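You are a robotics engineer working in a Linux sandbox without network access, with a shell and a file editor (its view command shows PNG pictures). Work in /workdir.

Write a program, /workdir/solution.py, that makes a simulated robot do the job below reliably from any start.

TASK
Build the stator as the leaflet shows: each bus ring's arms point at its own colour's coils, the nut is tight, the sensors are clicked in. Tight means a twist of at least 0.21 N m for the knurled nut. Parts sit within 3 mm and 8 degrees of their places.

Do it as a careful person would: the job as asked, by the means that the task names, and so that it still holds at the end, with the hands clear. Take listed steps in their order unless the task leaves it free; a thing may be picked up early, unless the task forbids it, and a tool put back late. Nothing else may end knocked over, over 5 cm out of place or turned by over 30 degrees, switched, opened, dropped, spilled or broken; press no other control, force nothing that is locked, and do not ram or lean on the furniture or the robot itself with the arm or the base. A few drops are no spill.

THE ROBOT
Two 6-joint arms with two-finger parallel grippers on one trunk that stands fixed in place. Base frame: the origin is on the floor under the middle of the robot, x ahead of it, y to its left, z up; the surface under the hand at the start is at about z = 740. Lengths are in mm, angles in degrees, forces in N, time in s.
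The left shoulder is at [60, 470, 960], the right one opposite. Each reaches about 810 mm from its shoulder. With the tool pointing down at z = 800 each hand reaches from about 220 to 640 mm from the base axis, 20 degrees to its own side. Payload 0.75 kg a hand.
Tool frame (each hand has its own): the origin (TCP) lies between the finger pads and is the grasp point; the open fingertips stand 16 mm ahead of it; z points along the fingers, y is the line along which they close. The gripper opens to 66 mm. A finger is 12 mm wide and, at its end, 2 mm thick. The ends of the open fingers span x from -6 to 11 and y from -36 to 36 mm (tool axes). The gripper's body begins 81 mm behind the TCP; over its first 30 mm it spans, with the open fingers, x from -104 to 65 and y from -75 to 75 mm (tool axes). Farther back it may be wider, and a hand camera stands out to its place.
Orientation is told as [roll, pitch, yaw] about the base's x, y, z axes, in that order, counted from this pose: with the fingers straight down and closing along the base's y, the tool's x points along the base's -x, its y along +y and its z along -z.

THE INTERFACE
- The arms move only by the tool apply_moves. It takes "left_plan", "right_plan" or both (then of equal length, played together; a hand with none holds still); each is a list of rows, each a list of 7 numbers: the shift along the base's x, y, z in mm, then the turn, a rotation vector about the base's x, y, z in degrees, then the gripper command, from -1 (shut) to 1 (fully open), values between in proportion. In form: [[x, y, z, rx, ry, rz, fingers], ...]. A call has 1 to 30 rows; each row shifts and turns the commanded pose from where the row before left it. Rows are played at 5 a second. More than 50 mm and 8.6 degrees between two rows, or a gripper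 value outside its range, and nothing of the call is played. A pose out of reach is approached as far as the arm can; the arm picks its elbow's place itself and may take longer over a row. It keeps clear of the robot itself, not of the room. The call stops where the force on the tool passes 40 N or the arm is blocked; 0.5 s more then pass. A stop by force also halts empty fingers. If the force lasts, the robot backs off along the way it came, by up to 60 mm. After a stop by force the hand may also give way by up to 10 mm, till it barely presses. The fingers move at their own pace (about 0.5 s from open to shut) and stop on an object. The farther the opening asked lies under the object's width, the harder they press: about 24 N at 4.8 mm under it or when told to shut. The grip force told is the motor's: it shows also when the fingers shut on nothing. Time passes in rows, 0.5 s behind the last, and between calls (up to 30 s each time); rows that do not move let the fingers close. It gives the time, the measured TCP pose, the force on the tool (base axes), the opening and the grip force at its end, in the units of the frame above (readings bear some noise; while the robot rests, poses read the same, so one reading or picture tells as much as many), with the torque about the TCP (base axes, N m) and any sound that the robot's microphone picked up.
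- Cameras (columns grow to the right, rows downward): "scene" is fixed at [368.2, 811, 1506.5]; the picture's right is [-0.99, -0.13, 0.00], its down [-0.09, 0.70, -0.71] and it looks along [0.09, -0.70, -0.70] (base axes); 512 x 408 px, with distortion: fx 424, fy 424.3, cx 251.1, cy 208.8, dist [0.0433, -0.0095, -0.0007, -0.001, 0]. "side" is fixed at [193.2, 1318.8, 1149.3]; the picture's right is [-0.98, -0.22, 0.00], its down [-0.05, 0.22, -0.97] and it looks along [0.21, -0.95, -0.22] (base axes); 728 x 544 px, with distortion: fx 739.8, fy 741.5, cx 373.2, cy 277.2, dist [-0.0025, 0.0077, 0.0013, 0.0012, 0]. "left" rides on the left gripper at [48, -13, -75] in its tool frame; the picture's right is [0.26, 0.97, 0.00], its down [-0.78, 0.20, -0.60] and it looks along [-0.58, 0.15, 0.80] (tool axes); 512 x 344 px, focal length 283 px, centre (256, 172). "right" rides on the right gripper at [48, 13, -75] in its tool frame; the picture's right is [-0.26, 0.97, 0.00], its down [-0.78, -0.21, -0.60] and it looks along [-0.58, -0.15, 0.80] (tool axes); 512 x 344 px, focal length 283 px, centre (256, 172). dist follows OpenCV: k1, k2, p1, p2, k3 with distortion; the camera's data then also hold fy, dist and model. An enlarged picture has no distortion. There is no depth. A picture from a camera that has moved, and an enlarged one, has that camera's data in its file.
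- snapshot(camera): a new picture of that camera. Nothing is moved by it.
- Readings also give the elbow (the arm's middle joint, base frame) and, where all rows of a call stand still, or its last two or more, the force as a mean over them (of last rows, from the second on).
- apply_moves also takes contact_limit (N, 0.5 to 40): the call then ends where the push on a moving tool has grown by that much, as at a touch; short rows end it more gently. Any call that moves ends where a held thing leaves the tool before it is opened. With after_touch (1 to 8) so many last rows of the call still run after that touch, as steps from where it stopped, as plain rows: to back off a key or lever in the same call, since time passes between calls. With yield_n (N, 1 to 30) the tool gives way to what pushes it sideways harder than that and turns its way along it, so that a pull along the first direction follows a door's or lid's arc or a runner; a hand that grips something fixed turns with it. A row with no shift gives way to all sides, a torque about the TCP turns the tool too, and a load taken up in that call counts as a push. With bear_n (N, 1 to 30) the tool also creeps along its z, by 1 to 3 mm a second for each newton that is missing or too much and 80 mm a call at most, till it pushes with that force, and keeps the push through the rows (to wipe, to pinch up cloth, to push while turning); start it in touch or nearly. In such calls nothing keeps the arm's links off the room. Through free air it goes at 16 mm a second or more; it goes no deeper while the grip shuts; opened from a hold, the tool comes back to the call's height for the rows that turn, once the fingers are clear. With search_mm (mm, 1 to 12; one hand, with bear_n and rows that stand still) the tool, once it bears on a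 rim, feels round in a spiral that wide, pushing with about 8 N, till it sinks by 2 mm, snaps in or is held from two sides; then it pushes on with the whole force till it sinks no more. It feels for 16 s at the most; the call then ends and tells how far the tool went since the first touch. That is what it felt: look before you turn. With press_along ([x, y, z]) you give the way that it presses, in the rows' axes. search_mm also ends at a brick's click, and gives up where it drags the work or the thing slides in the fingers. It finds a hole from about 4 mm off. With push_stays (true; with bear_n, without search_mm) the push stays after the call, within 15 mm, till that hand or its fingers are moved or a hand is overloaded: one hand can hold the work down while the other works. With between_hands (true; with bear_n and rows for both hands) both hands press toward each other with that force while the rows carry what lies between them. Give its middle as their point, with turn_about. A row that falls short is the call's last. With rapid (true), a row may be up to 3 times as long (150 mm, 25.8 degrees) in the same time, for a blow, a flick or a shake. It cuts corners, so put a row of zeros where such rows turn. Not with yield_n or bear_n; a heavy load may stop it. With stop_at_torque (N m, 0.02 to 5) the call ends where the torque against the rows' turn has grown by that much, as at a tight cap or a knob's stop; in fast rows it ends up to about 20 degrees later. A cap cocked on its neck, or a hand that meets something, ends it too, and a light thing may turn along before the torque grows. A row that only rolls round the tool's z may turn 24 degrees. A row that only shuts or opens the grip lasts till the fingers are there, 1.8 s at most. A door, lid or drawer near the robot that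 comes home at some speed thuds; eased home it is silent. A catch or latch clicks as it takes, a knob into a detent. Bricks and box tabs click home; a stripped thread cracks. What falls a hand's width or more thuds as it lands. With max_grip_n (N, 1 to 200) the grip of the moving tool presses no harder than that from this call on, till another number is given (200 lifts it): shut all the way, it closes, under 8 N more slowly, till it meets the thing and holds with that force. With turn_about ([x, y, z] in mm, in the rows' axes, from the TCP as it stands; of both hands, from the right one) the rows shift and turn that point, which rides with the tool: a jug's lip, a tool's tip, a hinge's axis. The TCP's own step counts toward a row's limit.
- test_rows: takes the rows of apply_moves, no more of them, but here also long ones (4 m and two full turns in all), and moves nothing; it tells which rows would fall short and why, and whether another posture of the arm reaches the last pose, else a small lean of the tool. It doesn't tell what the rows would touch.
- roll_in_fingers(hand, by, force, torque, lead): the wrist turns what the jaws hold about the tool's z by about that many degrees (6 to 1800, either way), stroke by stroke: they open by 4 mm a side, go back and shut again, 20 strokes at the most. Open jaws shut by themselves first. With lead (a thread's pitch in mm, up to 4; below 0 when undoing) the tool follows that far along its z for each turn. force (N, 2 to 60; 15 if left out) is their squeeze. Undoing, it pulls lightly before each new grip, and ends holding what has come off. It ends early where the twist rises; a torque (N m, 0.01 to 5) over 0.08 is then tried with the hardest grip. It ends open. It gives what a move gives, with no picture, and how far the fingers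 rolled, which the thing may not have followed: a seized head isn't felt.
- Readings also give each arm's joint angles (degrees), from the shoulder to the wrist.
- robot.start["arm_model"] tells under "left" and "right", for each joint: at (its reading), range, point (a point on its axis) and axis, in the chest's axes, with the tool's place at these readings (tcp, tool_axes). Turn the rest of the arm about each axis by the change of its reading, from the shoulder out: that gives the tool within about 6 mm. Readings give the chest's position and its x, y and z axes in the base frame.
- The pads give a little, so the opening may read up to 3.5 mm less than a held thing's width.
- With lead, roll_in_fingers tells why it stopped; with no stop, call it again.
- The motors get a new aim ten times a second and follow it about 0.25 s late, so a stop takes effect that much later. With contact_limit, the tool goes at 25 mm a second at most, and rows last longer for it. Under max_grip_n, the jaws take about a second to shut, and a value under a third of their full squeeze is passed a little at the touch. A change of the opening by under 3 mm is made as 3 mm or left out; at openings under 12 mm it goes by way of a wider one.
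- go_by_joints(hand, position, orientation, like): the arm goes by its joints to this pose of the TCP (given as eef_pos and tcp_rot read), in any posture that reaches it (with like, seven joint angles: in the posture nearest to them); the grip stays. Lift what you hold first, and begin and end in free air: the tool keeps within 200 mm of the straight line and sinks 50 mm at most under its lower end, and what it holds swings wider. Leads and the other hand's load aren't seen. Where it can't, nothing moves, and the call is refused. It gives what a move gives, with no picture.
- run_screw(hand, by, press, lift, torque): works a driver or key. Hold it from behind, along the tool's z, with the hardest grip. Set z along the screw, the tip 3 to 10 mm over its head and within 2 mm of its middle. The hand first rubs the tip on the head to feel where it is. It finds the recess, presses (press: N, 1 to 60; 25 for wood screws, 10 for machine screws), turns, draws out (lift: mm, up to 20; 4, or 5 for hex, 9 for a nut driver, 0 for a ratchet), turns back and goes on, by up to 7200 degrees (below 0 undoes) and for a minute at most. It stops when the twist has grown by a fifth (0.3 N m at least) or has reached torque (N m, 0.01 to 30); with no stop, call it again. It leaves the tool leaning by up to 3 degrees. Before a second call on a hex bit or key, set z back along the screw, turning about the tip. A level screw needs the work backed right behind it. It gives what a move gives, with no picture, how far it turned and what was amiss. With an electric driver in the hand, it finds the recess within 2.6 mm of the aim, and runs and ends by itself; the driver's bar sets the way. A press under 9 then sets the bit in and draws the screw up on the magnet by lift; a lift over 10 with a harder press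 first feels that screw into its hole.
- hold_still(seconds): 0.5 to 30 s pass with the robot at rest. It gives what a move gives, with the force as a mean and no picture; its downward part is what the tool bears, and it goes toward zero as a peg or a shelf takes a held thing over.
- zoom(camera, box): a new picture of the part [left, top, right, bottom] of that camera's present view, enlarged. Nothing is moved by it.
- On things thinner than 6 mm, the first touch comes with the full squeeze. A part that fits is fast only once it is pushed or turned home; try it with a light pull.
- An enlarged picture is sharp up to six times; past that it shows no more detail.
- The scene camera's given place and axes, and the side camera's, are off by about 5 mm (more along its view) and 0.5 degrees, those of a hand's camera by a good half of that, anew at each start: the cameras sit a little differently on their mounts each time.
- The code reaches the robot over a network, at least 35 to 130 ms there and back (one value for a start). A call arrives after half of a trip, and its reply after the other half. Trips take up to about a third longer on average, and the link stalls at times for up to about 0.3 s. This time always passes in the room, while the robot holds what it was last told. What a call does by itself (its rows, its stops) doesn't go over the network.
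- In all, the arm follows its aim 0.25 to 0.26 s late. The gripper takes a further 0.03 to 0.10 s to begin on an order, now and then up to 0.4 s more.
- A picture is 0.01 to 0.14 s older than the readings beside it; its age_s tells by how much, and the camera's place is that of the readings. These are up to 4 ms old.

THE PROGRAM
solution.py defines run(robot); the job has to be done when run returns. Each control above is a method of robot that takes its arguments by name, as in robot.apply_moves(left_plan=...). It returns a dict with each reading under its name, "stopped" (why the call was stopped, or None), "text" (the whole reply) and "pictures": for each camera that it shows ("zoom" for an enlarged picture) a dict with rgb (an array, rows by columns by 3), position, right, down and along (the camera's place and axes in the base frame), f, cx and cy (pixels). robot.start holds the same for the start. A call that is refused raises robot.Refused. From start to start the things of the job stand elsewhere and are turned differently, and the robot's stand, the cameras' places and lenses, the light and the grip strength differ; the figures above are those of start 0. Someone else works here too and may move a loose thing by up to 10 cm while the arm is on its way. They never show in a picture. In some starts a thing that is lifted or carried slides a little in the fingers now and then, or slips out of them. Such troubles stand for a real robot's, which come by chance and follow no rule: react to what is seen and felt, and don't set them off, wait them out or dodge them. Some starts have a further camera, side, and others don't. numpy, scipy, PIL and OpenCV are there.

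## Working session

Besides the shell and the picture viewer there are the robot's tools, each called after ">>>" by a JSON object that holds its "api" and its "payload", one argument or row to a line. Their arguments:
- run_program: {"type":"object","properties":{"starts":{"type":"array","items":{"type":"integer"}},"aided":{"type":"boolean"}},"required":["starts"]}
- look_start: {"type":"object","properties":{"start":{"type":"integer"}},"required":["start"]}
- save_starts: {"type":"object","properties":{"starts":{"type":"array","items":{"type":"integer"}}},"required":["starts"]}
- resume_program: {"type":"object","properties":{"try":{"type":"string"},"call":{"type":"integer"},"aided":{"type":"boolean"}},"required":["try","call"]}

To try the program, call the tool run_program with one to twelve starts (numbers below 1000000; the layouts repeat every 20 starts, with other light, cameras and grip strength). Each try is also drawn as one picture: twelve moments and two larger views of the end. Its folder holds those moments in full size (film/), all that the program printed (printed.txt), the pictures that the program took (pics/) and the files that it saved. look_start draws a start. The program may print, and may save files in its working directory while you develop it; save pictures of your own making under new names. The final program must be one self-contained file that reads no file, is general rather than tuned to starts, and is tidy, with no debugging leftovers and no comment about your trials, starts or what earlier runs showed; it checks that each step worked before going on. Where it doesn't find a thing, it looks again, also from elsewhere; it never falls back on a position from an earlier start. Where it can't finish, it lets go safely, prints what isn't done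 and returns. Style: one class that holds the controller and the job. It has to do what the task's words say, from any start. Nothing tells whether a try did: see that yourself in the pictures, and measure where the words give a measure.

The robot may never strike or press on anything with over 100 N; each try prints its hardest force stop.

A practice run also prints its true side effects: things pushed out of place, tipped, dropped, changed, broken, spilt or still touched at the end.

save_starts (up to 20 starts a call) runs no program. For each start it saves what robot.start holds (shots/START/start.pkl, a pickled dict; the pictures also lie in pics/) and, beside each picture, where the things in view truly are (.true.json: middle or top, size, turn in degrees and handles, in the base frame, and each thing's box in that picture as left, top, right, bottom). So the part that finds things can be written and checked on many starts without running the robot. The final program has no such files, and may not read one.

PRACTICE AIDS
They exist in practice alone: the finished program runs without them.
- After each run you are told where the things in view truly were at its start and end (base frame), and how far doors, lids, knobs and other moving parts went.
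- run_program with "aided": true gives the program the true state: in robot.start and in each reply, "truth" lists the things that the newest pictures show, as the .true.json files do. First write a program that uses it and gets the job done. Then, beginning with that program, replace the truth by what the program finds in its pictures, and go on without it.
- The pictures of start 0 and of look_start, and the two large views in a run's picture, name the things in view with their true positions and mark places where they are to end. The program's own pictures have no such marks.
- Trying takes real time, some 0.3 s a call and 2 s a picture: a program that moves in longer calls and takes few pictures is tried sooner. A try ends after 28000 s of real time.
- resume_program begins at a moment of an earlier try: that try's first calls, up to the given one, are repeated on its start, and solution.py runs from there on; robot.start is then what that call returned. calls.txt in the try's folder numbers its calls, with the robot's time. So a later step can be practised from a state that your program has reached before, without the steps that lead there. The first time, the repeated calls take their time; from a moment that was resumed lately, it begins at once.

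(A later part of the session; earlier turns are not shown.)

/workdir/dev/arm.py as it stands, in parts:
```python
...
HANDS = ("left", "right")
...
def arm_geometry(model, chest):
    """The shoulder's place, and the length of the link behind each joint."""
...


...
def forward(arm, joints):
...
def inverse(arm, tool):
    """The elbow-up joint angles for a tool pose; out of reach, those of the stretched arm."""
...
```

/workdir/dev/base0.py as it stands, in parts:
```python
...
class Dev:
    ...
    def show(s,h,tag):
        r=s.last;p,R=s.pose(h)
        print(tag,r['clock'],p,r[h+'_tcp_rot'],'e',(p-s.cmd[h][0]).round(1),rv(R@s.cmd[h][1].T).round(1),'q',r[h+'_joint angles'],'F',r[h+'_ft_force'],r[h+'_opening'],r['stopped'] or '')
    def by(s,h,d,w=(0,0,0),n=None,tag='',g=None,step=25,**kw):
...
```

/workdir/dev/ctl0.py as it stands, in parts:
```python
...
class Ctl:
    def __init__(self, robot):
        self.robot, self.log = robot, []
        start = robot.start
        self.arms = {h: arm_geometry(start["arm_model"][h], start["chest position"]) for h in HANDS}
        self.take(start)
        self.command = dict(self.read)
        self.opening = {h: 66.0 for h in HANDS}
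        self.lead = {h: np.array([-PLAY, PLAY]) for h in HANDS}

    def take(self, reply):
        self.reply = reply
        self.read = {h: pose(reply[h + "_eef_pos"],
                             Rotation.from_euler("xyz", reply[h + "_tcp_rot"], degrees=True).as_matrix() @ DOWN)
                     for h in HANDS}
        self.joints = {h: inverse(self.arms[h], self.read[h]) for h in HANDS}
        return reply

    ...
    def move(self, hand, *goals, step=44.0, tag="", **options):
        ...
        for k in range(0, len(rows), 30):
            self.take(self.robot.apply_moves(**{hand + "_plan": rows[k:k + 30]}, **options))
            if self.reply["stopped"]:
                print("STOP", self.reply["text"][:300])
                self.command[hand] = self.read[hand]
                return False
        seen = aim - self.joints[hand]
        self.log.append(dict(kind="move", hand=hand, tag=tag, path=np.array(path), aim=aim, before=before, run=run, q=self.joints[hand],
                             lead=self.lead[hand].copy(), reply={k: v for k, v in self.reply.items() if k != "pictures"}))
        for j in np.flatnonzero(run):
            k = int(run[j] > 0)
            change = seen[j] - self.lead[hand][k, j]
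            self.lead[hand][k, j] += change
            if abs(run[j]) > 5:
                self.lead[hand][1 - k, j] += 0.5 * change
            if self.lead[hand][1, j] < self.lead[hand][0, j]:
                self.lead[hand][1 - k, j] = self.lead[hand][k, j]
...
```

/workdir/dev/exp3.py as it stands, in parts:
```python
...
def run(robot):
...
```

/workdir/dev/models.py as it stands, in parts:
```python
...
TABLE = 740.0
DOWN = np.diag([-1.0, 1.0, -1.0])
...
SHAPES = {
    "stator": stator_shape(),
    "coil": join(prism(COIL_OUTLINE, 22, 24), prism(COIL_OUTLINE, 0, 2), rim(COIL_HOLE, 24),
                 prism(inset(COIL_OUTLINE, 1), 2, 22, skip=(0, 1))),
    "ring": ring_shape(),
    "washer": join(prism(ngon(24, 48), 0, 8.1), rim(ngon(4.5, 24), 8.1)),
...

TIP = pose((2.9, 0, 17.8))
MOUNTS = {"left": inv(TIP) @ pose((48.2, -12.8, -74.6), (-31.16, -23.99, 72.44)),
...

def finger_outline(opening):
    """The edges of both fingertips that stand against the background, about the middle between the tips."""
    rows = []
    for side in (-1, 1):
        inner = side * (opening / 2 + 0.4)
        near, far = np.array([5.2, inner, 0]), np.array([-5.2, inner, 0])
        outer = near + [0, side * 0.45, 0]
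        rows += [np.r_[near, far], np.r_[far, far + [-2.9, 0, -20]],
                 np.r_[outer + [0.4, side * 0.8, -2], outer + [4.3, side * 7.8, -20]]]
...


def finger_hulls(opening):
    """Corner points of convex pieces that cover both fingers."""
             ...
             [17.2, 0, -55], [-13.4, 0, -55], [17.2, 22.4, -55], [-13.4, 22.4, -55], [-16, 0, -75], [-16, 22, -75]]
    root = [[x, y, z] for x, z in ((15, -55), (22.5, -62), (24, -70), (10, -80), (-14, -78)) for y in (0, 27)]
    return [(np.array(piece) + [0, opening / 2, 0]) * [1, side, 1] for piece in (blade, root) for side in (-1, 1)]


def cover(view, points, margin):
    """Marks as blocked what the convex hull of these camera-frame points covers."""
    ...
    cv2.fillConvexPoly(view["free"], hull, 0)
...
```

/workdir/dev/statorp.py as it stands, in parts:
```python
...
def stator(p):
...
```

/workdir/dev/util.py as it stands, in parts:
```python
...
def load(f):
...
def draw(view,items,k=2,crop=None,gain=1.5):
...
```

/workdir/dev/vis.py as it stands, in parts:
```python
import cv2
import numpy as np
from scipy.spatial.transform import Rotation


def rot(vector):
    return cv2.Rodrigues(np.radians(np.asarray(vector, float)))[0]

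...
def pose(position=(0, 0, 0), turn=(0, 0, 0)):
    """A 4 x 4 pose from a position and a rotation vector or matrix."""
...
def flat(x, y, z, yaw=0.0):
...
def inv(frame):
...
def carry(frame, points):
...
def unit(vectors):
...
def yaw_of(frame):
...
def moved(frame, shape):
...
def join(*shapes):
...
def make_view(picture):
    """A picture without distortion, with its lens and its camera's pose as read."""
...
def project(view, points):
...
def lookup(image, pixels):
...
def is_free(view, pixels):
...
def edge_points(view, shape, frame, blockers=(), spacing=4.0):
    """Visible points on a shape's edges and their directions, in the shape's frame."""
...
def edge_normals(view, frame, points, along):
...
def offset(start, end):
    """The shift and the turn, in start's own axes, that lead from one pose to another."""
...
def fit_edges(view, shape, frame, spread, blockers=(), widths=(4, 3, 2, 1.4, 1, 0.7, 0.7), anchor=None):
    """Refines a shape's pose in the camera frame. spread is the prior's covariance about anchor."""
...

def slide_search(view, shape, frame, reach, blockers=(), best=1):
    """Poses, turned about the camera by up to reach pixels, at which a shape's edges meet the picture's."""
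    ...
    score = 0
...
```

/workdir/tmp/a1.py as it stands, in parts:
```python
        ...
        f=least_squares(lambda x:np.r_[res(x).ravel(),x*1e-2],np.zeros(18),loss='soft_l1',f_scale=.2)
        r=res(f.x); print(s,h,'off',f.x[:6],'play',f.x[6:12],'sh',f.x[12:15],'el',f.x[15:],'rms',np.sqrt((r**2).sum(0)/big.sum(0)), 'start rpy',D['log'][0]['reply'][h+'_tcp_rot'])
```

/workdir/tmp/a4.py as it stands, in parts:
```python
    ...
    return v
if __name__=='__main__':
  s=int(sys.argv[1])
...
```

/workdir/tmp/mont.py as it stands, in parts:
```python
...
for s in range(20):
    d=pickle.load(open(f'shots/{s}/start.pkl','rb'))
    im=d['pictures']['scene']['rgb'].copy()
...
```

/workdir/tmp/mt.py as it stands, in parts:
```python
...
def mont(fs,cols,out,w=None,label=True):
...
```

View /workdir/tmp/v.png

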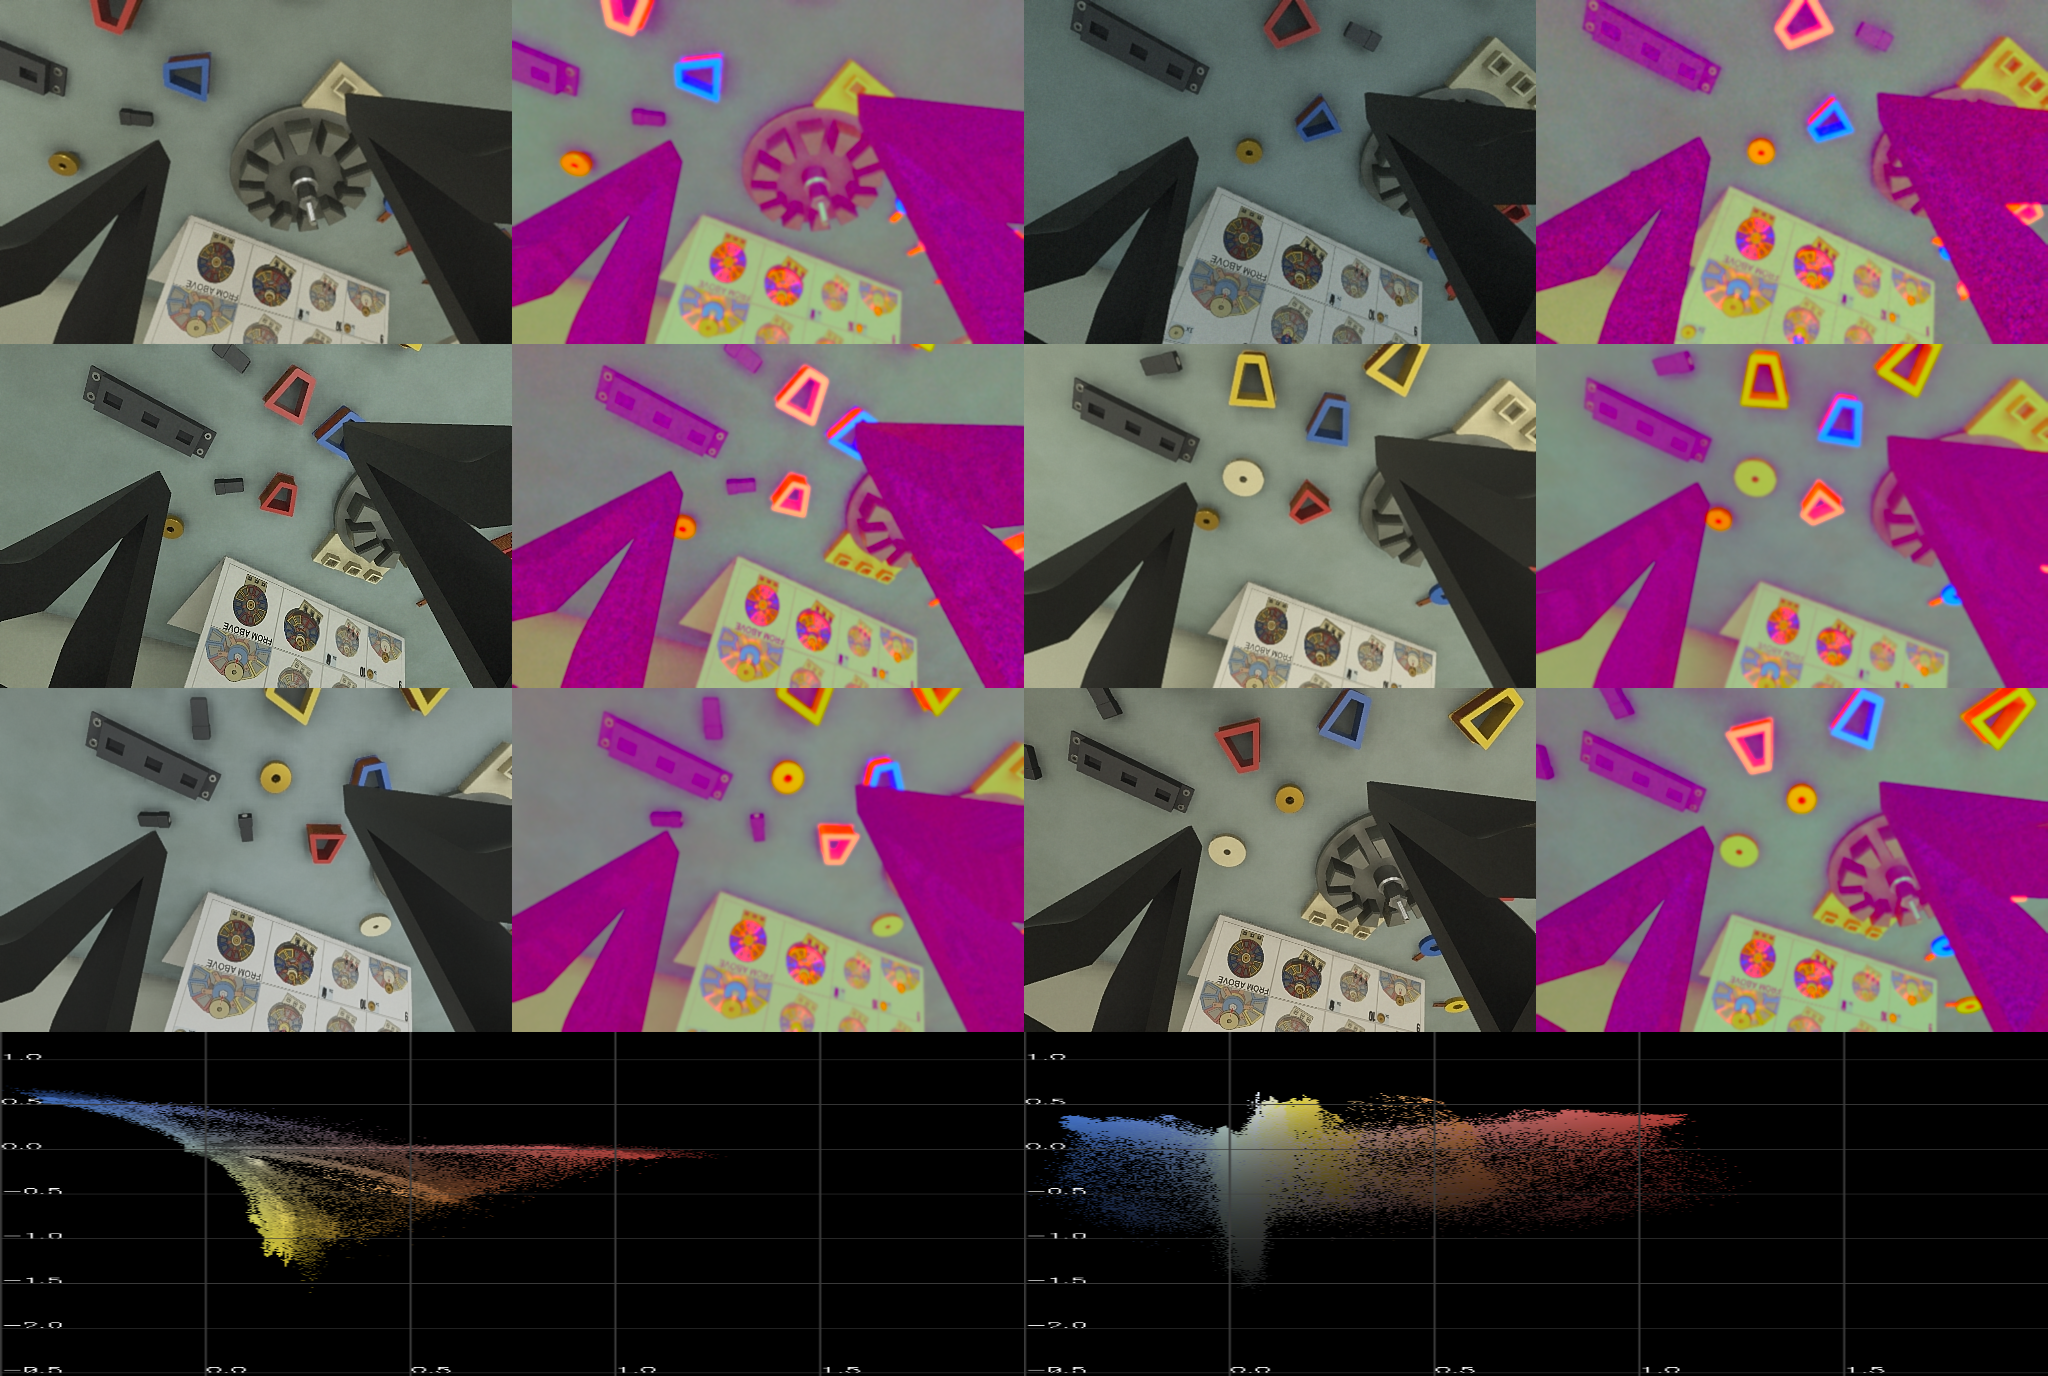

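```bash
cd /workdir; python3 - <<'E'
s=open('dev/vis.py').read()
a=s.index('def slide_search')
s=s[:a]+'''def edge_layers(image, free):
    """Two pictures that tell how clear the edges are and which way they run."""
    du, dv = (cv2.Sobel(image, cv2.CV_32F, *k, scale=0.25) for k in ((1, 0), (0, 1)))
    uu, vv, uv = (du * du).sum(2), (dv * dv).sum(2), (du * dv).sum(2)
    damp = free / (uu + vv + 20.0 ** 2)
    return [cv2.GaussianBlur(k * damp, (0, 0), 1.2) for k in (uu - vv, 2 * uv)]


def slide_search(view, shape, frame, reach, blockers=()):
    """The score and the pose, turned about the camera by up to reach pixels, at which edges meet best."""
    points, along = edge_points(view, shape, frame, blockers, spacing=3.0)
    if len(points) < 8:
        return 0.0, frame
    pixels, normals = edge_normals(view, frame, points, along)
    if "layers" not in view:
        view["layers"] = [np.pad(layer, SLIDE_LIMIT) for layer in edge_layers(view["image"], view["free"])]
    reach = int(np.clip(reach, 1, SLIDE_LIMIT))
    weights = (normals[:, 0] ** 2 - normals[:, 1] ** 2, 2 * normals[:, 0] * normals[:, 1])
    cells = np.round(pixels).astype(int) + SLIDE_LIMIT
    low, high = cells.min(0), cells.max(0) + 1
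    score = 0
    for layer, weight in zip(view["layers"], weights):
        pattern = np.zeros((high - low)[::-1], np.float32)
        np.add.at(pattern, tuple((cells - low)[:, ::-1].T), weight)
        window = layer[low[1] - reach:high[1] + reach, low[0] - reach:high[0] + reach]
        score = score + cv2.matchTemplate(window, pattern, cv2.TM_CCORR)
    _, best, _, peak = cv2.minMaxLoc(score)
    middle = np.median(pixels, 0) - view["centre"]
    before, after = unit(np.r_[middle, view["f"]]), unit(np.r_[middle + peak - reach, view["f"]])
    return best / (len(points) + 10), pose(turn=np.degrees(np.cross(before, after))) @ frame


def silhouette(view, points, margin=0.0):
    """The mask of the convex hull of these camera-frame points, grown by margin pixels."""
    mask = np.zeros(view["free"].shape, np.uint8)
    hull = cv2.convexHull(np.round(8 * project(view, points).clip(-3000, 3000)).astype(np.int32))
    cv2.fillConvexPoly(mask, hull, 1, shift=3)
    if margin:
        cv2.polylines(mask, [hull], True, 1, int(2 * margin), shift=3)
    return mask > 0


def paint(view, mat):
    """Sorts the pixels by colour, taking the bench mat's colour as neutral."""
    ratio = np.log((cv2.GaussianBlur(view["image"], (0, 0), 0.8) + 4) / (mat + 4))
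    red, blue, light = ratio[..., 0] - ratio[..., 1], ratio[..., 2] - ratio[..., 1], ratio.max(2)
    tests = {"blue": (blue > 0.25) & (red < 0.05), "red": (red > 0.4) & (blue > -0.4 * red),
             "yellow": (blue < -0.3) & (red < -0.55 * blue), "copper": red > 0.28, "dark": light < -0.42,
             "mat": (np.abs(red) < 0.06) & (np.abs(blue) < 0.07) & (light < 0.32), "pale": light > 0.2}
    return np.select(list(tests.values()), [PAINTS.index(name) for name in tests], PAINTS.index("other"))


def on_level(view, camera, pixels, height):
    """Where the rays through these pixels come down to a height."""
    rays = np.concatenate([(pixels - view["centre"]) / view["f"], np.ones_like(pixels[..., :1])], -1) @ camera[:3, :3].T
    return camera[:3, 3] + rays * (height - camera[2, 3]) / np.minimum(rays[..., 2:], -1e-3)
'''
s=s.replace('''from scipy.spatial.transform import Rotation
''','''from scipy.spatial.transform import Rotation

PAINTS = ("other", "mat", "red", "yellow", "blue", "copper", "pale", "dark")
SLIDE_LIMIT = 80
''')
s=s.replace('import cv2\n','from types import SimpleNamespace\n\nimport cv2\n')
open('dev/vis.py','w').write(s)

s=open('dev/models.py').read()
a=s.index('TIP = pose'); b=s.index('def finger_outline'); c=s.index('def cover')
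s=s[:a]+'''UPRIGHT = np.eye(4)
RESTS = {
    "coil": [UPRIGHT],
    "nut": [UPRIGHT],
    "sensor": [UPRIGHT, pose((0, 0, 5.6), (0, 88, 0)) @ pose((0, 0, -17)),
               pose((0, 0, 7.7), rot((0, 87.7, 0)) @ rot((0, 0, 90))) @ pose((0, 0, -17))],
}
CORNERS = {kind: np.unique(edges[:, :3].round(1), axis=0) for kind, (edges, _) in SHAPES.items()}
CORES = dict(CORNERS, ring=CORNERS["ring"][np.hypot(*CORNERS["ring"][:, :2].T) < 27])
PERIODS = {"stator": 360, "coil": 360, "ring": 180, "washer": 15, "nut": 15, "sensor": 180, "holder": 180}
LOOKS = {"coil": (("red", "yellow", "blue"), 150, 2600), "ring": (("red", "yellow", "blue"), 700, 3200),
         "washer": (("pale",), 600, 2800), "nut": (("yellow", "pale"), 250, 1500),
         "sensor": (("dark",), 110, 1500), "holder": (("dark",), 1500, 8500)}

TIP = pose((2.9, 0, 17.8))


'''+s[b:c].rstrip()+'\n'
s=s.replace('''    root = [[x, y, z] for x, z in ((15, -55), (22.5, -62), (24, -70), (10, -80), (-14, -78)) for y in (0, 27)]''',
'''    root = [[x, y, z] for x, z in ((15, -55), (22.5, -62), (24, -70), (10, -80), (-14, -78)) for y in (2, 27)]''')
open('dev/models.py','w').write(s)
E
cat > dev/see.py <<'E'
from arm import *  # dev

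CELL, MAP_CORNER, MAP_SIZE = 2.0, np.array([100.0, -760.0]), (420, 800)
MAP_POINTS = np.stack(np.meshgrid(*[np.arange(n) for n in MAP_SIZE], indexing="ij"), -1) * CELL + MAP_CORNER
ERROR_SPREAD = np.r_[[1.3] * 6, 2.5, 2.5, 3, 0.4, 0.4, 0.01, 0.3, 0.3, 1, 0.4, 0.4, 0.4]
SLACK_SPREAD = np.array([0.05, 0.05, 0.08, 0.15, 0.15, 0.15])
SHAPE_SPREAD = np.array([0.15, 0.15, 0.25, 0.1, 0.1, 0.1])


def cells(points):
    """The map cells under these points, as an index."""
    index = np.round((np.asarray(points)[..., :2] - MAP_CORNER) / CELL).astype(int)
    return index[..., 0].clip(0, MAP_SIZE[0] - 1), index[..., 1].clip(0, MAP_SIZE[1] - 1)


def from_above(view, camera, image, height):
    """A picture laid onto the map at a height, and where the view really shows the map."""
    seen = carry(inv(camera), np.dstack([MAP_POINTS, np.full(MAP_SIZE, height)]))
    pixels = project(view, seen).clip(-9, 2000)
    steep = np.linalg.norm(seen, axis=2) < 2.2 * (camera[2, 3] - height)
    return lookup(image, pixels), is_free(view, pixels) & (seen[..., 2] > 15) & steep


def disc_centres(view, camera, radius, height, count=2):
    """The likeliest middles of a level circle."""
    image, shown = from_above(view, camera, view["image"], height)
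    layers = edge_layers(image, cv2.erode(shown.astype(np.uint8), np.ones((3, 3))))
    half = int(radius / CELL) + 2
    v, u = np.mgrid[-half:half + 1, -half:half + 1]
    ring, angle = np.abs(np.hypot(u, v) - radius / CELL) < 1, np.arctan2(v, u)
    score = sum(cv2.filter2D(layer, -1, (ring * wave(2 * angle)).astype(np.float32) / ring.sum())
                for layer, wave in zip(layers, (np.cos, np.sin)))
    peaks = np.argwhere((score >= cv2.dilate(score, np.ones((15, 15)))) & (score > 0.1))
    return [MAP_POINTS[tuple(peak)] for peak in sorted(peaks, key=lambda peak: -score[tuple(peak)])[:count]]


def paint_shares(view, mask):
    counts = np.bincount(view["paint"][mask & (view["free"] > 0)], minlength=len(PAINTS))
    return dict(zip(PAINTS, counts / max(counts.sum(), 1)))


def appearance(view, kind, frame):
    """How much of a shape's place is in sight, the colours in it, those just beside it and those round it."""
    points = carry(frame, CORES[kind])
    if points[:, 2].min() < 15:
        return 0.0, None, None, None
    scale = view["f"] / frame[2, 3]
    inside, beside, around = (silhouette(view, points, margin) for margin in (0, 1.5 + scale, 2 + 9 * scale))
    area = cv2.contourArea(cv2.convexHull(project(view, points).astype(np.float32)))
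    shown = (inside & (view["free"] > 0)).sum() / max(area, 1)
    near = silhouette(view, points, 3 + 2.5 * scale) & ~beside
    return shown, paint_shares(view, inside), paint_shares(view, near), paint_shares(view, around & ~beside)
E
cat > dev/cls_see.py <<'E'
from see import *  # dev


class StatorBuilder:
    """Drives both arms, keeps track of what lies where, and builds the stator."""

    def __init__(self, robot):
        self.robot = robot
        start = robot.start
        self.arms = {hand: arm_geometry(start["arm_model"][hand], start["chest position"]) for hand in HANDS}
        self.take(start)
        self.command = dict(self.read)
        self.opening = {hand: 66.0 for hand in HANDS}
        self.lead = {hand: np.array([-PLAY, PLAY]) for hand in HANDS}
        self.told = {hand: inv(self.read[hand]) @ make_view(start["pictures"][hand])["pose"] for hand in HANDS}
        self.mounts = {hand: inv(TIP) @ self.told[hand] for hand in HANDS}
        self.mats = {hand: np.array([125.0, 137.0, 126.0]) for hand in HANDS}
        self.last_sighted = dict(self.joints)
        self.spans = {hand: np.arange(24) + 24 * k for k, hand in enumerate(HANDS)}
        self.state = np.zeros(48)
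        self.covariance = np.diag(np.tile(np.r_[ERROR_SPREAD, SLACK_SPREAD], 2) ** 2)
        self.things, self.stator, self.held = [], None, None
        self.mat_votes, self.pale_votes = np.zeros(MAP_SIZE), np.zeros(MAP_SIZE)

    def take(self, reply):
        self.reply = reply
        turns = {hand: Rotation.from_euler("xyz", reply[hand + "_tcp_rot"], degrees=True) for hand in HANDS}
        self.read = {hand: pose(reply[hand + "_eef_pos"], turns[hand].as_matrix() @ DOWN) for hand in HANDS}
        self.joints = {hand: inverse(self.arms[hand], self.read[hand]) for hand in HANDS}

    # ---- Where the hands and the things truly are: one filter for the arms' errors and the things' places.

    def corrections(self, hand, errors=None):
        errors = self.state[self.spans[hand]] if errors is None else errors
        shoulder = self.arms[hand][0]
        return (pose(shoulder + errors[6:9], errors[9:12]) @ pose(-shoulder), errors[:6] + errors[18:],
                TIP @ pose(errors[12:15], errors[15:18]))

    def tip(self, hand, joints=None, errors=None):
        """The pose of the middle between the fingertips."""
        base, offsets, tool = self.corrections(hand, errors)
        return base @ forward(self.arms[hand], (self.joints[hand] if joints is None else joints) + offsets) @ tool

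    def joints_for(self, hand, tip):
        base, offsets, tool = self.corrections(hand)
        return inverse(self.arms[hand], inv(base) @ tip @ inv(tool)) - offsets

    def camera(self, view, errors=None):
        return self.tip(view["hand"], view["joints"], errors) @ self.mounts[view["hand"]]

    def place_of(self, thing):
        if thing.seat is not None:
            return self.place_of(self.stator) @ thing.seat
        x, y, yaw = self.state[thing.span]
        return flat(x, y, TABLE, yaw) @ thing.rest

    def add_thing(self, kind, colour, place, rest):
        thing = SimpleNamespace(kind=kind, colour=colour, seat=None, span=len(self.state) + np.arange(3))
        self.state, self.covariance = np.pad(self.state, (0, 3)), np.pad(self.covariance, (0, 3))
        self.things.append(thing)
        self.set_place(thing, place, rest)
        return thing

    def set_place(self, thing, place, rest, spread=8.0):
        ground = place @ inv(rest)
        thing.rest, self.state[thing.span] = rest, [*ground[:2, 3], yaw_of(ground)]
        self.covariance[thing.span] = self.covariance[:, thing.span] = 0
        self.covariance[thing.span, thing.span] = spread ** 2

    def expect(self, view, thing):
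        """A thing's pose in a view, its covariance, and how that pose goes with the filter's state."""
        span, place = self.spans[view["hand"]], self.place_of(thing)
        frame = inv(self.camera(view)) @ place
        rates = np.zeros((6, len(self.state)))
        for index, nudge in zip(span[:18], np.eye(24)):
            rates[:, index] = offset(frame, inv(self.camera(view, self.state[span] + 0.1 * nudge)) @ place) / 0.1
        rates[:, span[18:]] = rates[:, span[:6]]
        ground = place @ inv(thing.rest)
        for index, nudge in zip(thing.span, (pose((0.1, 0, 0)) @ ground, pose((0, 0.1, 0)) @ ground,
                                             ground @ flat(0, 0, 0, 0.1))):
            rates[:, index] = offset(place, nudge @ thing.rest) / 0.1
        own = SHAPE_SPREAD * (1 if thing.kind == "stator" else [1.5, 1.5, 2, 5, 5, 5])
        return frame, rates @ self.covariance @ rates.T + np.diag(own ** 2), rates

    def shape_of(self, thing):
        parts = [moved(part.seat, SHAPES[part.kind]) for part in self.things if part.seat is not None]
        return join(SHAPES["stator"], *parts) if thing.kind == "stator" else SHAPES[thing.kind]

    def sight(self, view, thing):
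        """Fits a known thing in a view and learns from it. Tells whether it was there."""
        frame, spread, rates = self.expect(view, thing)
        shape = self.shape_of(thing)
        doubt = np.sqrt(np.trace(spread[:3, :3])) * view["f"] / max(np.linalg.norm(frame[:3, 3]), 50)
        guess = slide_search(view, shape, frame, 4 + 2.5 * doubt)[1]
        fit = fit_edges(view, shape, guess, 4 * spread, anchor=frame)
        change, weight = offset(frame, fit["pose"]), np.linalg.inv(spread)
        self.note("sight", view, thing, fit, change, change @ weight @ change)  # dev
        if fit["match"] < GOOD_MATCH[thing.kind] or fit["count"] < 25 or change @ weight @ change > 60:
            return False
        gain = self.covariance @ rates.T @ weight
        self.state = self.state + gain @ change
        self.covariance = self.covariance - gain @ (spread - np.linalg.inv(fit["info"] / 4 + weight)) @ gain.T
        return True

    # ---- Looking

    def picture(self, hand):
        view = make_view(self.robot.snapshot(camera=hand)["pictures"][hand])
        self.joints[hand] = inverse(self.arms[hand], view["pose"] @ inv(self.told[hand]))
        view.update(hand=hand, joints=self.joints[hand], opening=self.reply[hand + "_opening"])
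        return view

    def prepare(self, view):
        """Masks the fingers, sorts the colours, and lets the filter forget the slack of the last posture."""
        hand = view["hand"]
        for hull in finger_hulls(view["opening"]):
            view["free"][silhouette(view, carry(inv(self.mounts[hand]), hull), 4)] = 0
        pixels = np.argwhere(view["free"][::4, ::4])[:, ::-1] * 4.0
        ground = on_level(view, self.camera(view), pixels, TABLE)
        bare = (np.abs(ground[:, 0] - 465) < 175) & (np.abs(ground[:, 1] - 100) < 450)
        if self.stator:
            bare &= np.linalg.norm(ground - self.place_of(self.stator)[:3, 3], axis=1) > 150
        if bare.sum() > 300:
            self.mats[hand] = np.median(lookup(view["image"], pixels[bare]), 0)
        view["paint"] = paint(view, self.mats[hand])
        slack = self.spans[hand][18:]
        kept = np.exp(-np.abs(view["joints"] - self.last_sighted[hand]).max() / 12)
        self.state[slack] *= kept
        self.covariance[slack] *= kept
        self.covariance[:, slack] *= kept
        self.covariance[slack, slack] += (1 - kept ** 2) * SLACK_SPREAD ** 2
        self.last_sighted[hand] = view["joints"]
        return view

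    def calibrate_mount(self, hand, views):
        """Finds the camera's true place from where it sees the hand's own fingertips."""
        guess, shifts = inv(self.mounts[hand]), []
        for view in views:
            outline = finger_outline(view["opening"])
            fit = fit_edges(view, outline, slide_search(view, outline, guess, 25)[1],
                            [5, 5, 5, 0.02, 0.02, 0.02], anchor=guess)
            shifts.append((fit["match"], offset(fit["pose"], guess)[:3]))
            del view["layers"]
        best = sorted(shifts, key=lambda shift: -shift[0])[:3]
        self.note("mount", hand, shifts)  # dev
        self.mounts[hand] = pose(np.median([shift for _, shift in best], 0)) @ self.mounts[hand]

    def best_pose(self, view, kind, spot, reach):
        """Tries every way in which a part may rest near a spot. Gives score, colour, place and rest."""
        camera, shape, guesses = self.camera(view), SHAPES[kind], []
        pixel = project(view, carry(inv(camera), spot))
        for rest in RESTS.get(kind, [UPRIGHT]):
            middle = carry(rest, CORES[kind])[:, 2].max() * 0.7
            x, y, _ = on_level(view, camera, pixel, TABLE + middle)
            scale = view["f"] / np.linalg.norm(spot - camera[:3, 3])
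            tries = [slide_search(view, shape, inv(camera) @ flat(x, y, TABLE, yaw) @ rest, reach * scale)
                     for yaw in np.arange(0, PERIODS[kind] if rest[2, 2] > 0.9 else 360, 15)]
            guesses += [(frame, rest) for _, frame in sorted(tries, key=lambda one: -one[0])[:3]]
        height = 1 + self.doubt(view["hand"])
        results = []
        for frame, rest in guesses:
            place = self.rested(camera @ frame, rest, camera[:3, 3])
            turn = np.kron(np.eye(2), rest[:3, :3])
            spread = turn.T @ np.diag(np.square([6, 6, height, 0.7, 0.7, 10])) @ turn
            fit = fit_edges(view, shape, inv(camera) @ place, spread, widths=(3, 2, 1.4, 1, 0.7, 0.7))
            shown, inside, beside, around = appearance(view, kind, fit["pose"])
            if shown > 0.55 and fit["count"] >= 16:
                colour = max(LOOKS[kind][0], key=inside.get)
                filled = min(inside[colour] / FILL[kind], 1)
                score = fit["match"] + 0.5 * (filled - 1) - 0.5 * beside[colour] - max(0.5 - around["mat"], 0)
                results.append((score, colour, self.rested(camera @ fit["pose"], rest, camera[:3, 3]), rest,
                                (fit["match"], filled, beside[colour], around["mat"], shown)))
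        return max(results, key=lambda result: result[0], default=(0.0,))

    def doubt(self, hand):
        """How far the height of a hand may be off."""
        span, joints = self.spans[hand], self.last_sighted[hand]
        rates = [self.tip(hand, joints, self.state[span] + nudge)[2, 3] for nudge in np.eye(24)]
        rates = np.array(rates) - self.tip(hand, joints)[2, 3]
        return float(np.sqrt(rates @ self.covariance[np.ix_(span, span)] @ rates))

    @staticmethod
    def rested(place, rest, eye):
        """The pose on the bench that looks from the eye like this one."""
        ground = place @ inv(rest)
        sight = ground[:3, 3] - eye
        x, y, _ = eye + sight * (TABLE - eye[2]) / sight[2]
        return flat(x, y, TABLE, yaw_of(ground)) @ rest

    def find_stator(self, view):
        camera, shape, best = self.camera(view), SHAPES["stator"], {"match": 0.0}
        for x, y in disc_centres(view, camera, 91, TABLE + 8):
            tries = [slide_search(view, shape, inv(camera) @ flat(x, y, TABLE, yaw), 12) for yaw in range(0, 30, 5)]
            frame = max(tries, key=lambda one: one[0])[1]
            fit = fit_edges(view, shape, frame, [8, 8, 8, 2, 2, 5], widths=(5, 4, 3, 2, 1.4, 1, 0.7))
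            if fit["count"] > 250 and fit["match"] > best["match"]:
                best = fit
        if best["match"] < 0.4:
            return
        tab = np.array([[x, y, 11.0] for x in (97, 123) for y in (-52, -20, 20, 52)])
        frames = [best["pose"] @ flat(0, 0, 0, 30 * k) for k in range(12)]
        pixels = np.array([project(view, carry(frame, tab)) for frame in frames])
        colours = lookup(view["paint"].astype(np.float32), pixels.round())
        votes = np.where(is_free(view, pixels), 1.0 * (colours == PAINTS.index("pale"))
                         - (colours == PAINTS.index("mat")), 0).sum(1)
        frame = frames[np.argmax(votes)]
        self.note("stator", view, best, votes)  # dev
        if votes.max() >= 3 and votes.max() >= np.sort(votes)[-2] + 2:
            place = self.rested(camera @ frame, UPRIGHT, camera[:3, 3])
            if self.stator:
                self.set_place(self.stator, place, UPRIGHT)
            else:
                self.stator = self.add_thing("stator", None, place, UPRIGHT)
            self.sight(view, self.stator)

    def take_stock(self, view):
        """Checks the things that a view should show, and adds those that it shows besides."""
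        known = np.zeros(view["free"].shape, bool)
        for thing in [thing for thing in self.things if thing.seat is None]:
            frame = inv(self.camera(view)) @ self.place_of(thing)
            shown, inside, _, _ = appearance(view, thing.kind, frame)
            if shown > 0.5 and not self.sight(view, thing):
                if shown > 0.7 and inside["mat"] > 0.6 and thing is not self.stator:
                    self.things.remove(thing)
                if thing is not self.stator:
                    continue
            if shown > 0:
                frame = inv(self.camera(view)) @ self.place_of(thing)
                known |= silhouette(view, carry(frame, CORNERS[thing.kind]), 3)
        camera = self.camera(view)
        for colour in ("red", "yellow", "blue", "pale", "dark"):
            mask = ((view["paint"] == PAINTS.index(colour)) & (view["free"] > 0) & ~known).astype(np.uint8)
            _, _, stats, centres = cv2.connectedComponentsWithStats(cv2.morphologyEx(mask, cv2.MORPH_OPEN, np.ones((2, 2))))
            for pixel, count in zip(centres[1:], stats[1:, cv2.CC_STAT_AREA]):
                spot = on_level(view, camera, pixel, TABLE + 10)
                sight, depth = np.linalg.norm(spot - camera[:3, 3]), carry(inv(camera), spot)[2]
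                area = count * depth ** 3 / sight / view["f"] ** 2
                kinds = [kind for kind, (colours, low, high) in LOOKS.items() if colour in colours and low < area < high]
                if kinds and sight < min(600, 2.2 * (camera[2, 3] - TABLE)):
                    self.discover(view, kinds, spot)

    def discover(self, view, kinds, spot):
        found = {kind: self.best_pose(view, kind, spot, 14 if kind != "holder" else 30) for kind in kinds}
        kind = max(found, key=lambda name: found[name][0])
        self.note("discover", view, kind, spot, found)  # dev
        if found[kind][0] < 0.42:
            return
        _, colour, place, rest, _ = found[kind]
        for thing in list(self.things):
            if thing.seat is None and np.linalg.norm((self.place_of(thing) - place)[:2, 3]) < 22:
                self.things.remove(thing)
        self.sight(view, self.add_thing(kind, colour if kind in ("coil", "ring") else None, place, rest))
E
cat >> dev/see.py <<'E'


PLAY = np.array([0.12, 0.85, 0.45, 0.16, 0.22, 0.15])
GOOD_MATCH = {"stator": 0.4, "coil": 0.45, "ring": 0.45, "washer": 0.45, "nut": 0.45, "sensor": 0.38, "holder": 0.35}
FILL = {"coil": 0.3, "ring": 0.65, "washer": 0.7, "nut": 0.6, "sensor": 0.9, "holder": 0.85}
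E
cat > tmp/c1.py <<'E'
import sys; sys.path.insert(0,'dev')
from util import *
import time
src=open('dev/cls_see.py').read(); exec(src)
from a4 import truth_items
def replay(s,run='010',verbose=0):
    D=pickle.load(open(f'runs/{run}_start{s}/log.pkl','rb')); S=[m for m in D['log'] if m['kind']=='shot']
    class R: start=pickle.load(open(f'shots/{s}/start.pkl','rb'))
    B=StatorBuilder(R); notes=[]; B.note=lambda *a: notes.append(a)
    V=[]
    for m in S:
        R.snapshot=staticmethod(lambda camera: {'pictures':{camera:m['pic']}}); V.append(B.picture(m['hand'])); V[-1]['n']=len(V)-1
    t=time.time()
    for h in HANDS: B.calibrate_mount(h,[v for v in V if v['hand']==h])
    for v in V:
        B.prepare(v)
        if not B.stator: B.find_stator(v)
        B.take_stock(v)
    print('start',s,'%.1fs'%(time.time()-t),{k:sum(t.kind==k for t in B.things) for k in SHAPES})
    for n in notes:
        if n[0]=='discover' and verbose: print('  disc',n[1]['n'],n[3][:2].round(),{k:(round(f[0],2),np.round(f[4],2).tolist()) if len(f)>1 else 0 for k,f in n[4].items()})
        if n[0]=='sight' and verbose>1: print('  sight',n[1]['n'],n[2].kind,'%.2f'%n[3]['match'],n[3]['count'],n[4].round(1),'%.0f'%n[5])
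        if n[0]=='stator' and verbose: print('  stator',n[1]['n'],'%.2f'%n[2]['match'],n[2]['count'],n[3])
        if n[0]=='mount' and verbose: print('  mount',n[1],[(round(a,2),b.round(1).tolist()) for a,b in n[2]])
    return B,V,notes
if __name__=='__main__':
    B,V,notes=replay(int(sys.argv[1]),verbose=int(sys.argv[2]))
    for t in B.things: print(t.kind,t.colour,B.state[t.span].round(1),t.rest[2,:].round(1))
    mont([draw(v,[(SHAPES[t.kind],inv(B.camera(v))@B.place_of(t)) for t in B.things],k=1,gain=1.2) for v in V],4,'tmp/v.png')
E
export OMP_NUM_THREADS=1 OPENBLAS_NUM_THREADS=1; python3 tmp/c1.py 1 1
```

```text
start 1 13.5s {'stator': 1, 'coil': 11, 'ring': 3, 'washer': 1, 'nut': 1, 'sensor': 3, 'holder': 1}
  mount left [(0.81, [-1.0, 3.8, -3.2]), (0.8, [-1.0, 3.8, -3.1]), (0.7, [-0.9, 3.8, -3.2]), (0.8, [-1.0, 3.8, -3.2]), (0.79, [-0.9, 3.8, -3.2]), (0.79, [-1.0, 3.8, -3.1])]
  mount right [(0.76, [2.1, 2.5, -2.7]), (0.75, [2.1, 2.4, -2.6]), (0.78, [2.1, 2.5, -2.7]), (0.79, [2.1, 2.5, -2.8]), (0.81, [2.1, 2.4, -2.6]), (0.8, [2.0, 2.4, -2.6])]
  disc 0 [412. 393.] {'coil': 0, 'nut': 0}
  disc 0 [669. 551.] {'coil': (np.float64(0.26), [0.28, 1.0, 0.04, 0.81, 1.06]), 'ring': (np.float64(0.77), [0.77, 1.0, 0.0, 0.84, 1.05])}
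  disc 0 [390. 579.] {'coil': (np.float64(0.87), [0.87, 1.0, 0.0, 1.0, 1.05]), 'ring': (np.float64(0.06), [0.17, 0.79, 0.02, 0.96, 1.04])}
  disc 0 [441. 499.] {'coil': (np.float64(0.85), [0.85, 1.0, 0.0, 1.0, 0.91]), 'ring': (np.float64(0.11), [0.2, 0.81, 0.0, 0.95, 0.79])}
  disc 0 [230. 757.] {'sensor': (np.float64(-0.11), [0.43, 0.22, 0.06, 0.39, 1.09])}
  disc 0 [283. 763.] {'sensor': (np.float64(-0.09), [0.4, 0.24, 0.05, 0.42, 1.08])}
  disc 0 [389. 577.] {'sensor': (np.float64(0.04), [0.48, 0.3, 0.18, 0.59, 1.11])}
  disc 0 [439. 495.] {'sensor': (np.float64(-0.1), [0.42, 0.35, 0.22, 0.42, 1.09])}
  disc 0 [486. 754.] {'sensor': (np.float64(-0.07), [0.34, 0.53, 0.1, 0.37, 1.09])}
  disc 0 [574. 754.] {'sensor': (np.float64(-0.2), [0.35, 0.31, 0.16, 0.37, 1.09])}
  disc 1 [287. 399.] {'coil': (np.float64(0.88), [0.88, 1.0, 0.0, 1.0, 0.98]), 'ring': (np.float64(0.06), [0.2, 0.83, 0.12, 0.86, 0.79])}
  disc 1 [454. 295.] {'coil': (np.float64(0.84), [0.84, 1.0, 0.0, 1.0, 1.06]), 'ring': (np.float64(0.07), [0.17, 0.87, 0.07, 0.92, 1.04])}
  disc 1 [621. 411.] {'coil': (np.float64(0.32), [0.34, 1.0, 0.04, 0.79, 1.06]), 'ring': (np.float64(0.76), [0.76, 1.0, 0.0, 0.83, 1.06])}
  disc 1 [348. 325.] {'coil': (np.float64(0.89), [0.89, 1.0, 0.0, 0.99, 1.05]), 'ring': (np.float64(-0.05), [0.15, 0.74, 0.13, 0.89, 1.04]), 'nut': (np.float64(-0.32), [0.27, 0.73, 0.67, 0.38, 1.06])}
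  disc 1 [430. 400.] {'coil': (np.float64(0.85), [0.85, 1.0, 0.0, 1.0, 1.06]), 'ring': (np.float64(0.09), [0.15, 0.92, 0.03, 0.96, 1.04]), 'nut': (np.float64(0.19), [0.36, 1.0, 0.35, 0.64, 1.06])}
  disc 1 [560. 296.] {'coil': (np.float64(0.28), [0.29, 1.0, 0.01, 0.8, 1.06]), 'ring': (np.float64(0.76), [0.76, 1.0, 0.0, 0.85, 1.05])}
  disc 1 [686. 272.] {'nut': (np.float64(-0.26), [0.4, 1.0, 0.33, 0.0, 1.06])}
  disc 1 [285. 400.] {'sensor': (np.float64(-0.15), [0.27, 0.5, 0.19, 0.42, 1.09])}
  disc 1 [349. 326.] {'sensor': (np.float64(0.13), [0.53, 0.55, 0.12, 0.39, 1.1])}
  disc 1 [426. 400.] {'sensor': (np.float64(-0.1), [0.4, 0.22, 0.16, 0.48, 1.11])}
  disc 1 [448. 225.] {'sensor': (np.float64(-0.1), [0.35, 0.46, 0.35, 0.59, 0.86])}
  disc 1 [475. 193.] {'sensor': (np.float64(-0.13), [0.37, 0.94, 0.35, 0.2, 1.12])}
  disc 1 [451. 294.] {'sensor': (np.float64(-0.06), [0.49, 0.24, 0.06, 0.36, 1.1])}
  disc 1 [524. 146.] {'sensor': (np.float64(0.25), [0.46, 0.6, 0.02, 0.54, 0.63])}
  stator 2 0.51 814 [-3. -1. -1. -3. -4. -4.  8. -4. -6. -8. -7. -8.]
  disc 2 [ 407. -113.] {'coil': (np.float64(0.77), [0.77, 1.0, 0.0, 1.0, 1.05]), 'ring': (np.float64(0.22), [0.24, 0.98, 0.03, 0.88, 1.04])}
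  disc 2 [691.  73.] {'coil': (np.float64(-0.33), [0.46, 0.43, 0.0, 0.0, 0.77])}
  disc 2 [547. -71.] {'coil': (np.float64(0.26), [0.26, 1.0, 0.0, 0.81, 1.05]), 'nut': (np.float64(0.73), [0.73, 1.0, 0.0, 1.0, 1.09])}
  disc 2 [481. -32.] {'coil': (np.float64(0.78), [0.78, 1.0, 0.0, 1.0, 1.06]), 'ring': (np.float64(0.04), [0.27, 0.69, 0.14, 0.85, 1.06])}
  disc 2 [641.  48.] {'washer': (np.float64(-0.01), [0.32, 1.0, 0.36, 0.35, 1.03])}
  disc 2 [162.  59.] {'holder': (np.float64(-0.01), [0.23, 0.88, 0.36, 0.52, 0.78])}
  disc 2 [378. -30.] {'sensor': (np.float64(0.58), [0.67, 0.83, 0.0, 1.0, 1.13])}
  disc 2 [ 487. -157.] {'sensor': (np.float64(0.31), [0.44, 0.97, 0.24, 0.8, 0.72])}
  disc 3 [689.  79.] {'coil': (np.float64(-0.23), [0.51, 0.51, 0.0, 0.01, 0.96])}
  disc 3 [729. -63.] {'coil': (np.float64(-0.44), [0.41, 0.32, 0.02, 0.0, 1.08])}
  disc 3 [714. 301.] {'coil': (np.float64(-0.37), [0.37, 0.41, 0.0, 0.05, 0.84])}
  disc 3 [647. 265.] {'washer': (np.float64(-0.2), [0.33, 0.36, 0.29, 0.44, 1.05]), 'nut': (np.float64(-0.2), [0.35, 0.77, 0.37, 0.25, 1.07])}
  disc 3 [683. 291.] {'nut': (np.float64(-0.16), [0.43, 1.0, 0.18, 0.0, 1.06])}
  disc 3 [737. 294.] {'washer': (np.float64(-0.65), [0.32, 0.73, 0.69, 0.0, 0.94]), 'nut': (np.float64(-0.64), [0.11, 1.0, 0.49, 0.0, 0.76])}
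  disc 3 [ 833. -106.] {'nut': (np.float64(-0.45), [0.36, 0.61, 0.24, 0.01, 1.13])}
  disc 3 [676.  53.] {'sensor': (np.float64(-0.37), [0.53, 0.19, 0.08, 0.04, 1.13])}
  disc 3 [681. -25.] {'sensor': (np.float64(-0.3), [0.63, 0.22, 0.07, 0.0, 1.13])}
  disc 3 [ 658. -183.] {'sensor': (np.float64(0.62), [0.7, 0.85, 0.0, 1.0, 1.15])}
  disc 3 [712. -77.] {'sensor': (np.float64(-0.28), [0.65, 0.18, 0.05, 0.0, 1.15])}
  disc 4 [905. 249.] {'coil': (np.float64(-0.11), [0.35, 1.0, 0.0, 0.04, 1.06])}
  disc 4 [700. 275.] {'coil': (np.float64(-0.39), [0.3, 0.4, 0.0, 0.12, 1.06])}
  disc 4 [902.  72.] {'coil': (np.float64(-0.17), [0.44, 0.7, 0.0, 0.04, 1.07]), 'nut': (np.float64(-0.1), [0.52, 0.77, 0.0, 0.0, 1.13])}
  disc 4 [676. 276.] {'nut': (np.float64(-0.19), [0.46, 0.82, 0.12, 0.0, 1.07])}
  disc 5 [654. 324.] {'nut': (np.float64(0.16), [0.3, 0.79, 0.08, 0.78, 0.66])}
  disc 5 [491. 752.] {'sensor': (np.float64(-0.07), [0.36, 0.38, 0.09, 0.42, 1.06])}
  disc 5 [768. 745.] {'sensor': (np.float64(-0.03), [0.29, 0.76, 0.22, 0.4, 1.12])}
  disc 6 [ 449. -352.] {'nut': (np.float64(0.01), [0.4, 1.0, 0.14, 0.17, 0.79])}
  disc 6 [ 346. -489.] {'sensor': (np.float64(0.15), [0.41, 0.83, 0.21, 0.43, 1.1])}
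  disc 6 [ 453. -547.] {'holder': (np.float64(0.04), [0.19, 0.89, 0.2, 0.59, 1.03])}
  disc 6 [ 512. -503.] {'sensor': (np.float64(-0.1), [0.27, 0.3, 0.06, 0.89, 0.85])}
  disc 6 [ 617. -503.] {'sensor': (np.float64(-0.04), [0.21, 0.52, 0.03, 0.95, 0.76])}
  disc 6 [ 556. -873.] {'sensor': 0}
  disc 7 [ 308. -270.] {'coil': (np.float64(0.85), [0.85, 1.0, 0.0, 1.0, 0.8]), 'ring': (np.float64(0.04), [0.17, 0.79, 0.06, 0.89, 0.7])}
  disc 7 [ 447. -335.] {'washer': (np.float64(0.78), [0.78, 1.0, 0.0, 1.0, 1.05])}
  disc 7 [ 313. -270.] {'sensor': (np.float64(-0.06), [0.45, 0.2, 0.23, 0.64, 1.1])}
  disc 7 [ 383. -296.] {'sensor': (np.float64(0.56), [0.59, 0.94, 0.0, 1.0, 1.09])}
  disc 7 [ 499. -223.] {'holder': (np.float64(0.74), [0.74, 1.0, 0.0, 1.0, 0.92])}
  disc 8 [ 347. -176.] {'coil': (np.float64(0.79), [0.79, 1.0, 0.0, 0.99, 1.05]), 'ring': (np.float64(0.07), [0.15, 0.84, 0.0, 0.97, 1.04])}
  disc 8 [286. -95.] {'coil': (np.float64(0.83), [0.83, 1.0, 0.0, 0.99, 1.01]), 'ring': (np.float64(0.18), [0.22, 0.92, 0.0, 0.97, 0.97]), 'nut': (np.float64(0.14), [0.34, 0.98, 0.38, 0.58, 1.05])}
  disc 8 [648. -47.] {'washer': (np.float64(0.03), [0.24, 1.0, 0.31, 0.45, 1.07])}
  disc 8 [152. -57.] {'holder': (np.float64(-0.63), [0.1, 1.0, 0.75, 0.15, 0.89])}
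  disc 8 [ 345. -175.] {'sensor': (np.float64(0.07), [0.44, 0.54, 0.08, 0.4, 1.09])}
  disc 8 [284. -96.] {'sensor': (np.float64(0.04), [0.46, 0.56, 0.07, 0.34, 1.1])}
  disc 8 [683. -89.] {'sensor': (np.float64(-0.05), [0.68, 0.23, 0.11, 0.2, 0.67])}
  disc 9 [688. 114.] {'coil': (np.float64(-0.37), [0.42, 0.4, 0.01, 0.01, 1.07])}
  disc 9 [680.  10.] {'sensor': (np.float64(-0.23), [0.63, 0.35, 0.06, 0.0, 1.11])}
  disc 9 [710. -20.] {'sensor': (np.float64(-0.25), [0.57, 0.41, 0.04, 0.0, 1.13])}
  disc 9 [675.  81.] {'sensor': (np.float64(-0.22), [0.68, 0.24, 0.06, 0.0, 1.11])}
  disc 10 [775. -83.] {'washer': (np.float64(0.09), [0.22, 0.79, 0.05, 0.89, 0.85]), 'nut': (np.float64(0.13), [0.2, 1.0, 0.15, 0.72, 1.12])}
  disc 10 [875. -11.] {'sensor': (np.float64(-0.06), [0.19, 0.57, 0.09, 0.54, 0.99])}
  disc 11 [ 554. -479.] {'sensor': (np.float64(-0.16), [0.28, 0.23, 0.11, 0.63, 1.07])}
  disc 11 [ 585. -520.] {'sensor': (np.float64(-0.57), [0.35, 0.3, 0.16, 0.0, 1.1])}
  disc 11 [ 587. -574.] {'sensor': (np.float64(-0.77), [0.16, 0.18, 0.03, 0.0, 1.09])}
ring yellow [660.4 555.3  77.6] [0. 0. 1. 0.]
coil blue [ 382.9  572.2 -158.3] [0. 0. 1. 0.]
coil blue [434.1 491.7 144.5] [0. 0. 1. 0.]
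coil red [285.3 400.5 -49.3] [0. 0. 1. 0.]
coil red [447.9 300.8 -94.6] [0. 0. 1. 0.]
ring red [623.4 414.3  30. ] [0. 0. 1. 0.]
coil yellow [351.  327.6 171.7] [0. 0. 1. 0.]
coil yellow [422.1 399.3   1. ] [0. 0. 1. 0.]
ring blue [562.5 298.   93.1] [0. 0. 1. 0.]
stator None [443.8 136.6 179.7] [0. 0. 1. 0.]
coil red [ 406.7 -103.   156.3] [0. 0. 1. 0.]
nut None [550.1 -70.4  -0.1] [0. 0. 1. 0.]
coil blue [477.  -23.9 153.5] [0. 0. 1. 0.]
sensor None [380.3 -33.7  97. ] [-1.  0.  0.  5.]
sensor None [ 660.2 -184.   -50.9] [-1.  0.  0.  5.]
coil blue [ 317.6 -271.8 -109.6] [0. 0. 1. 0.]
washer None [ 450.2 -335.8   -0.1] [0. 0. 1. 0.]
sensor None [ 386.7 -296.3 -176.5] [-1.  0.  0.  5.]
holder None [ 501.1 -214.3   89.8] [0. 0. 1. 0.]
coil red [ 342.7 -175.7  -13.9] [0. 0. 1. 0.]
coil yellow [283.6 -99.1  68.1] [0. 0. 1. 0.]
```

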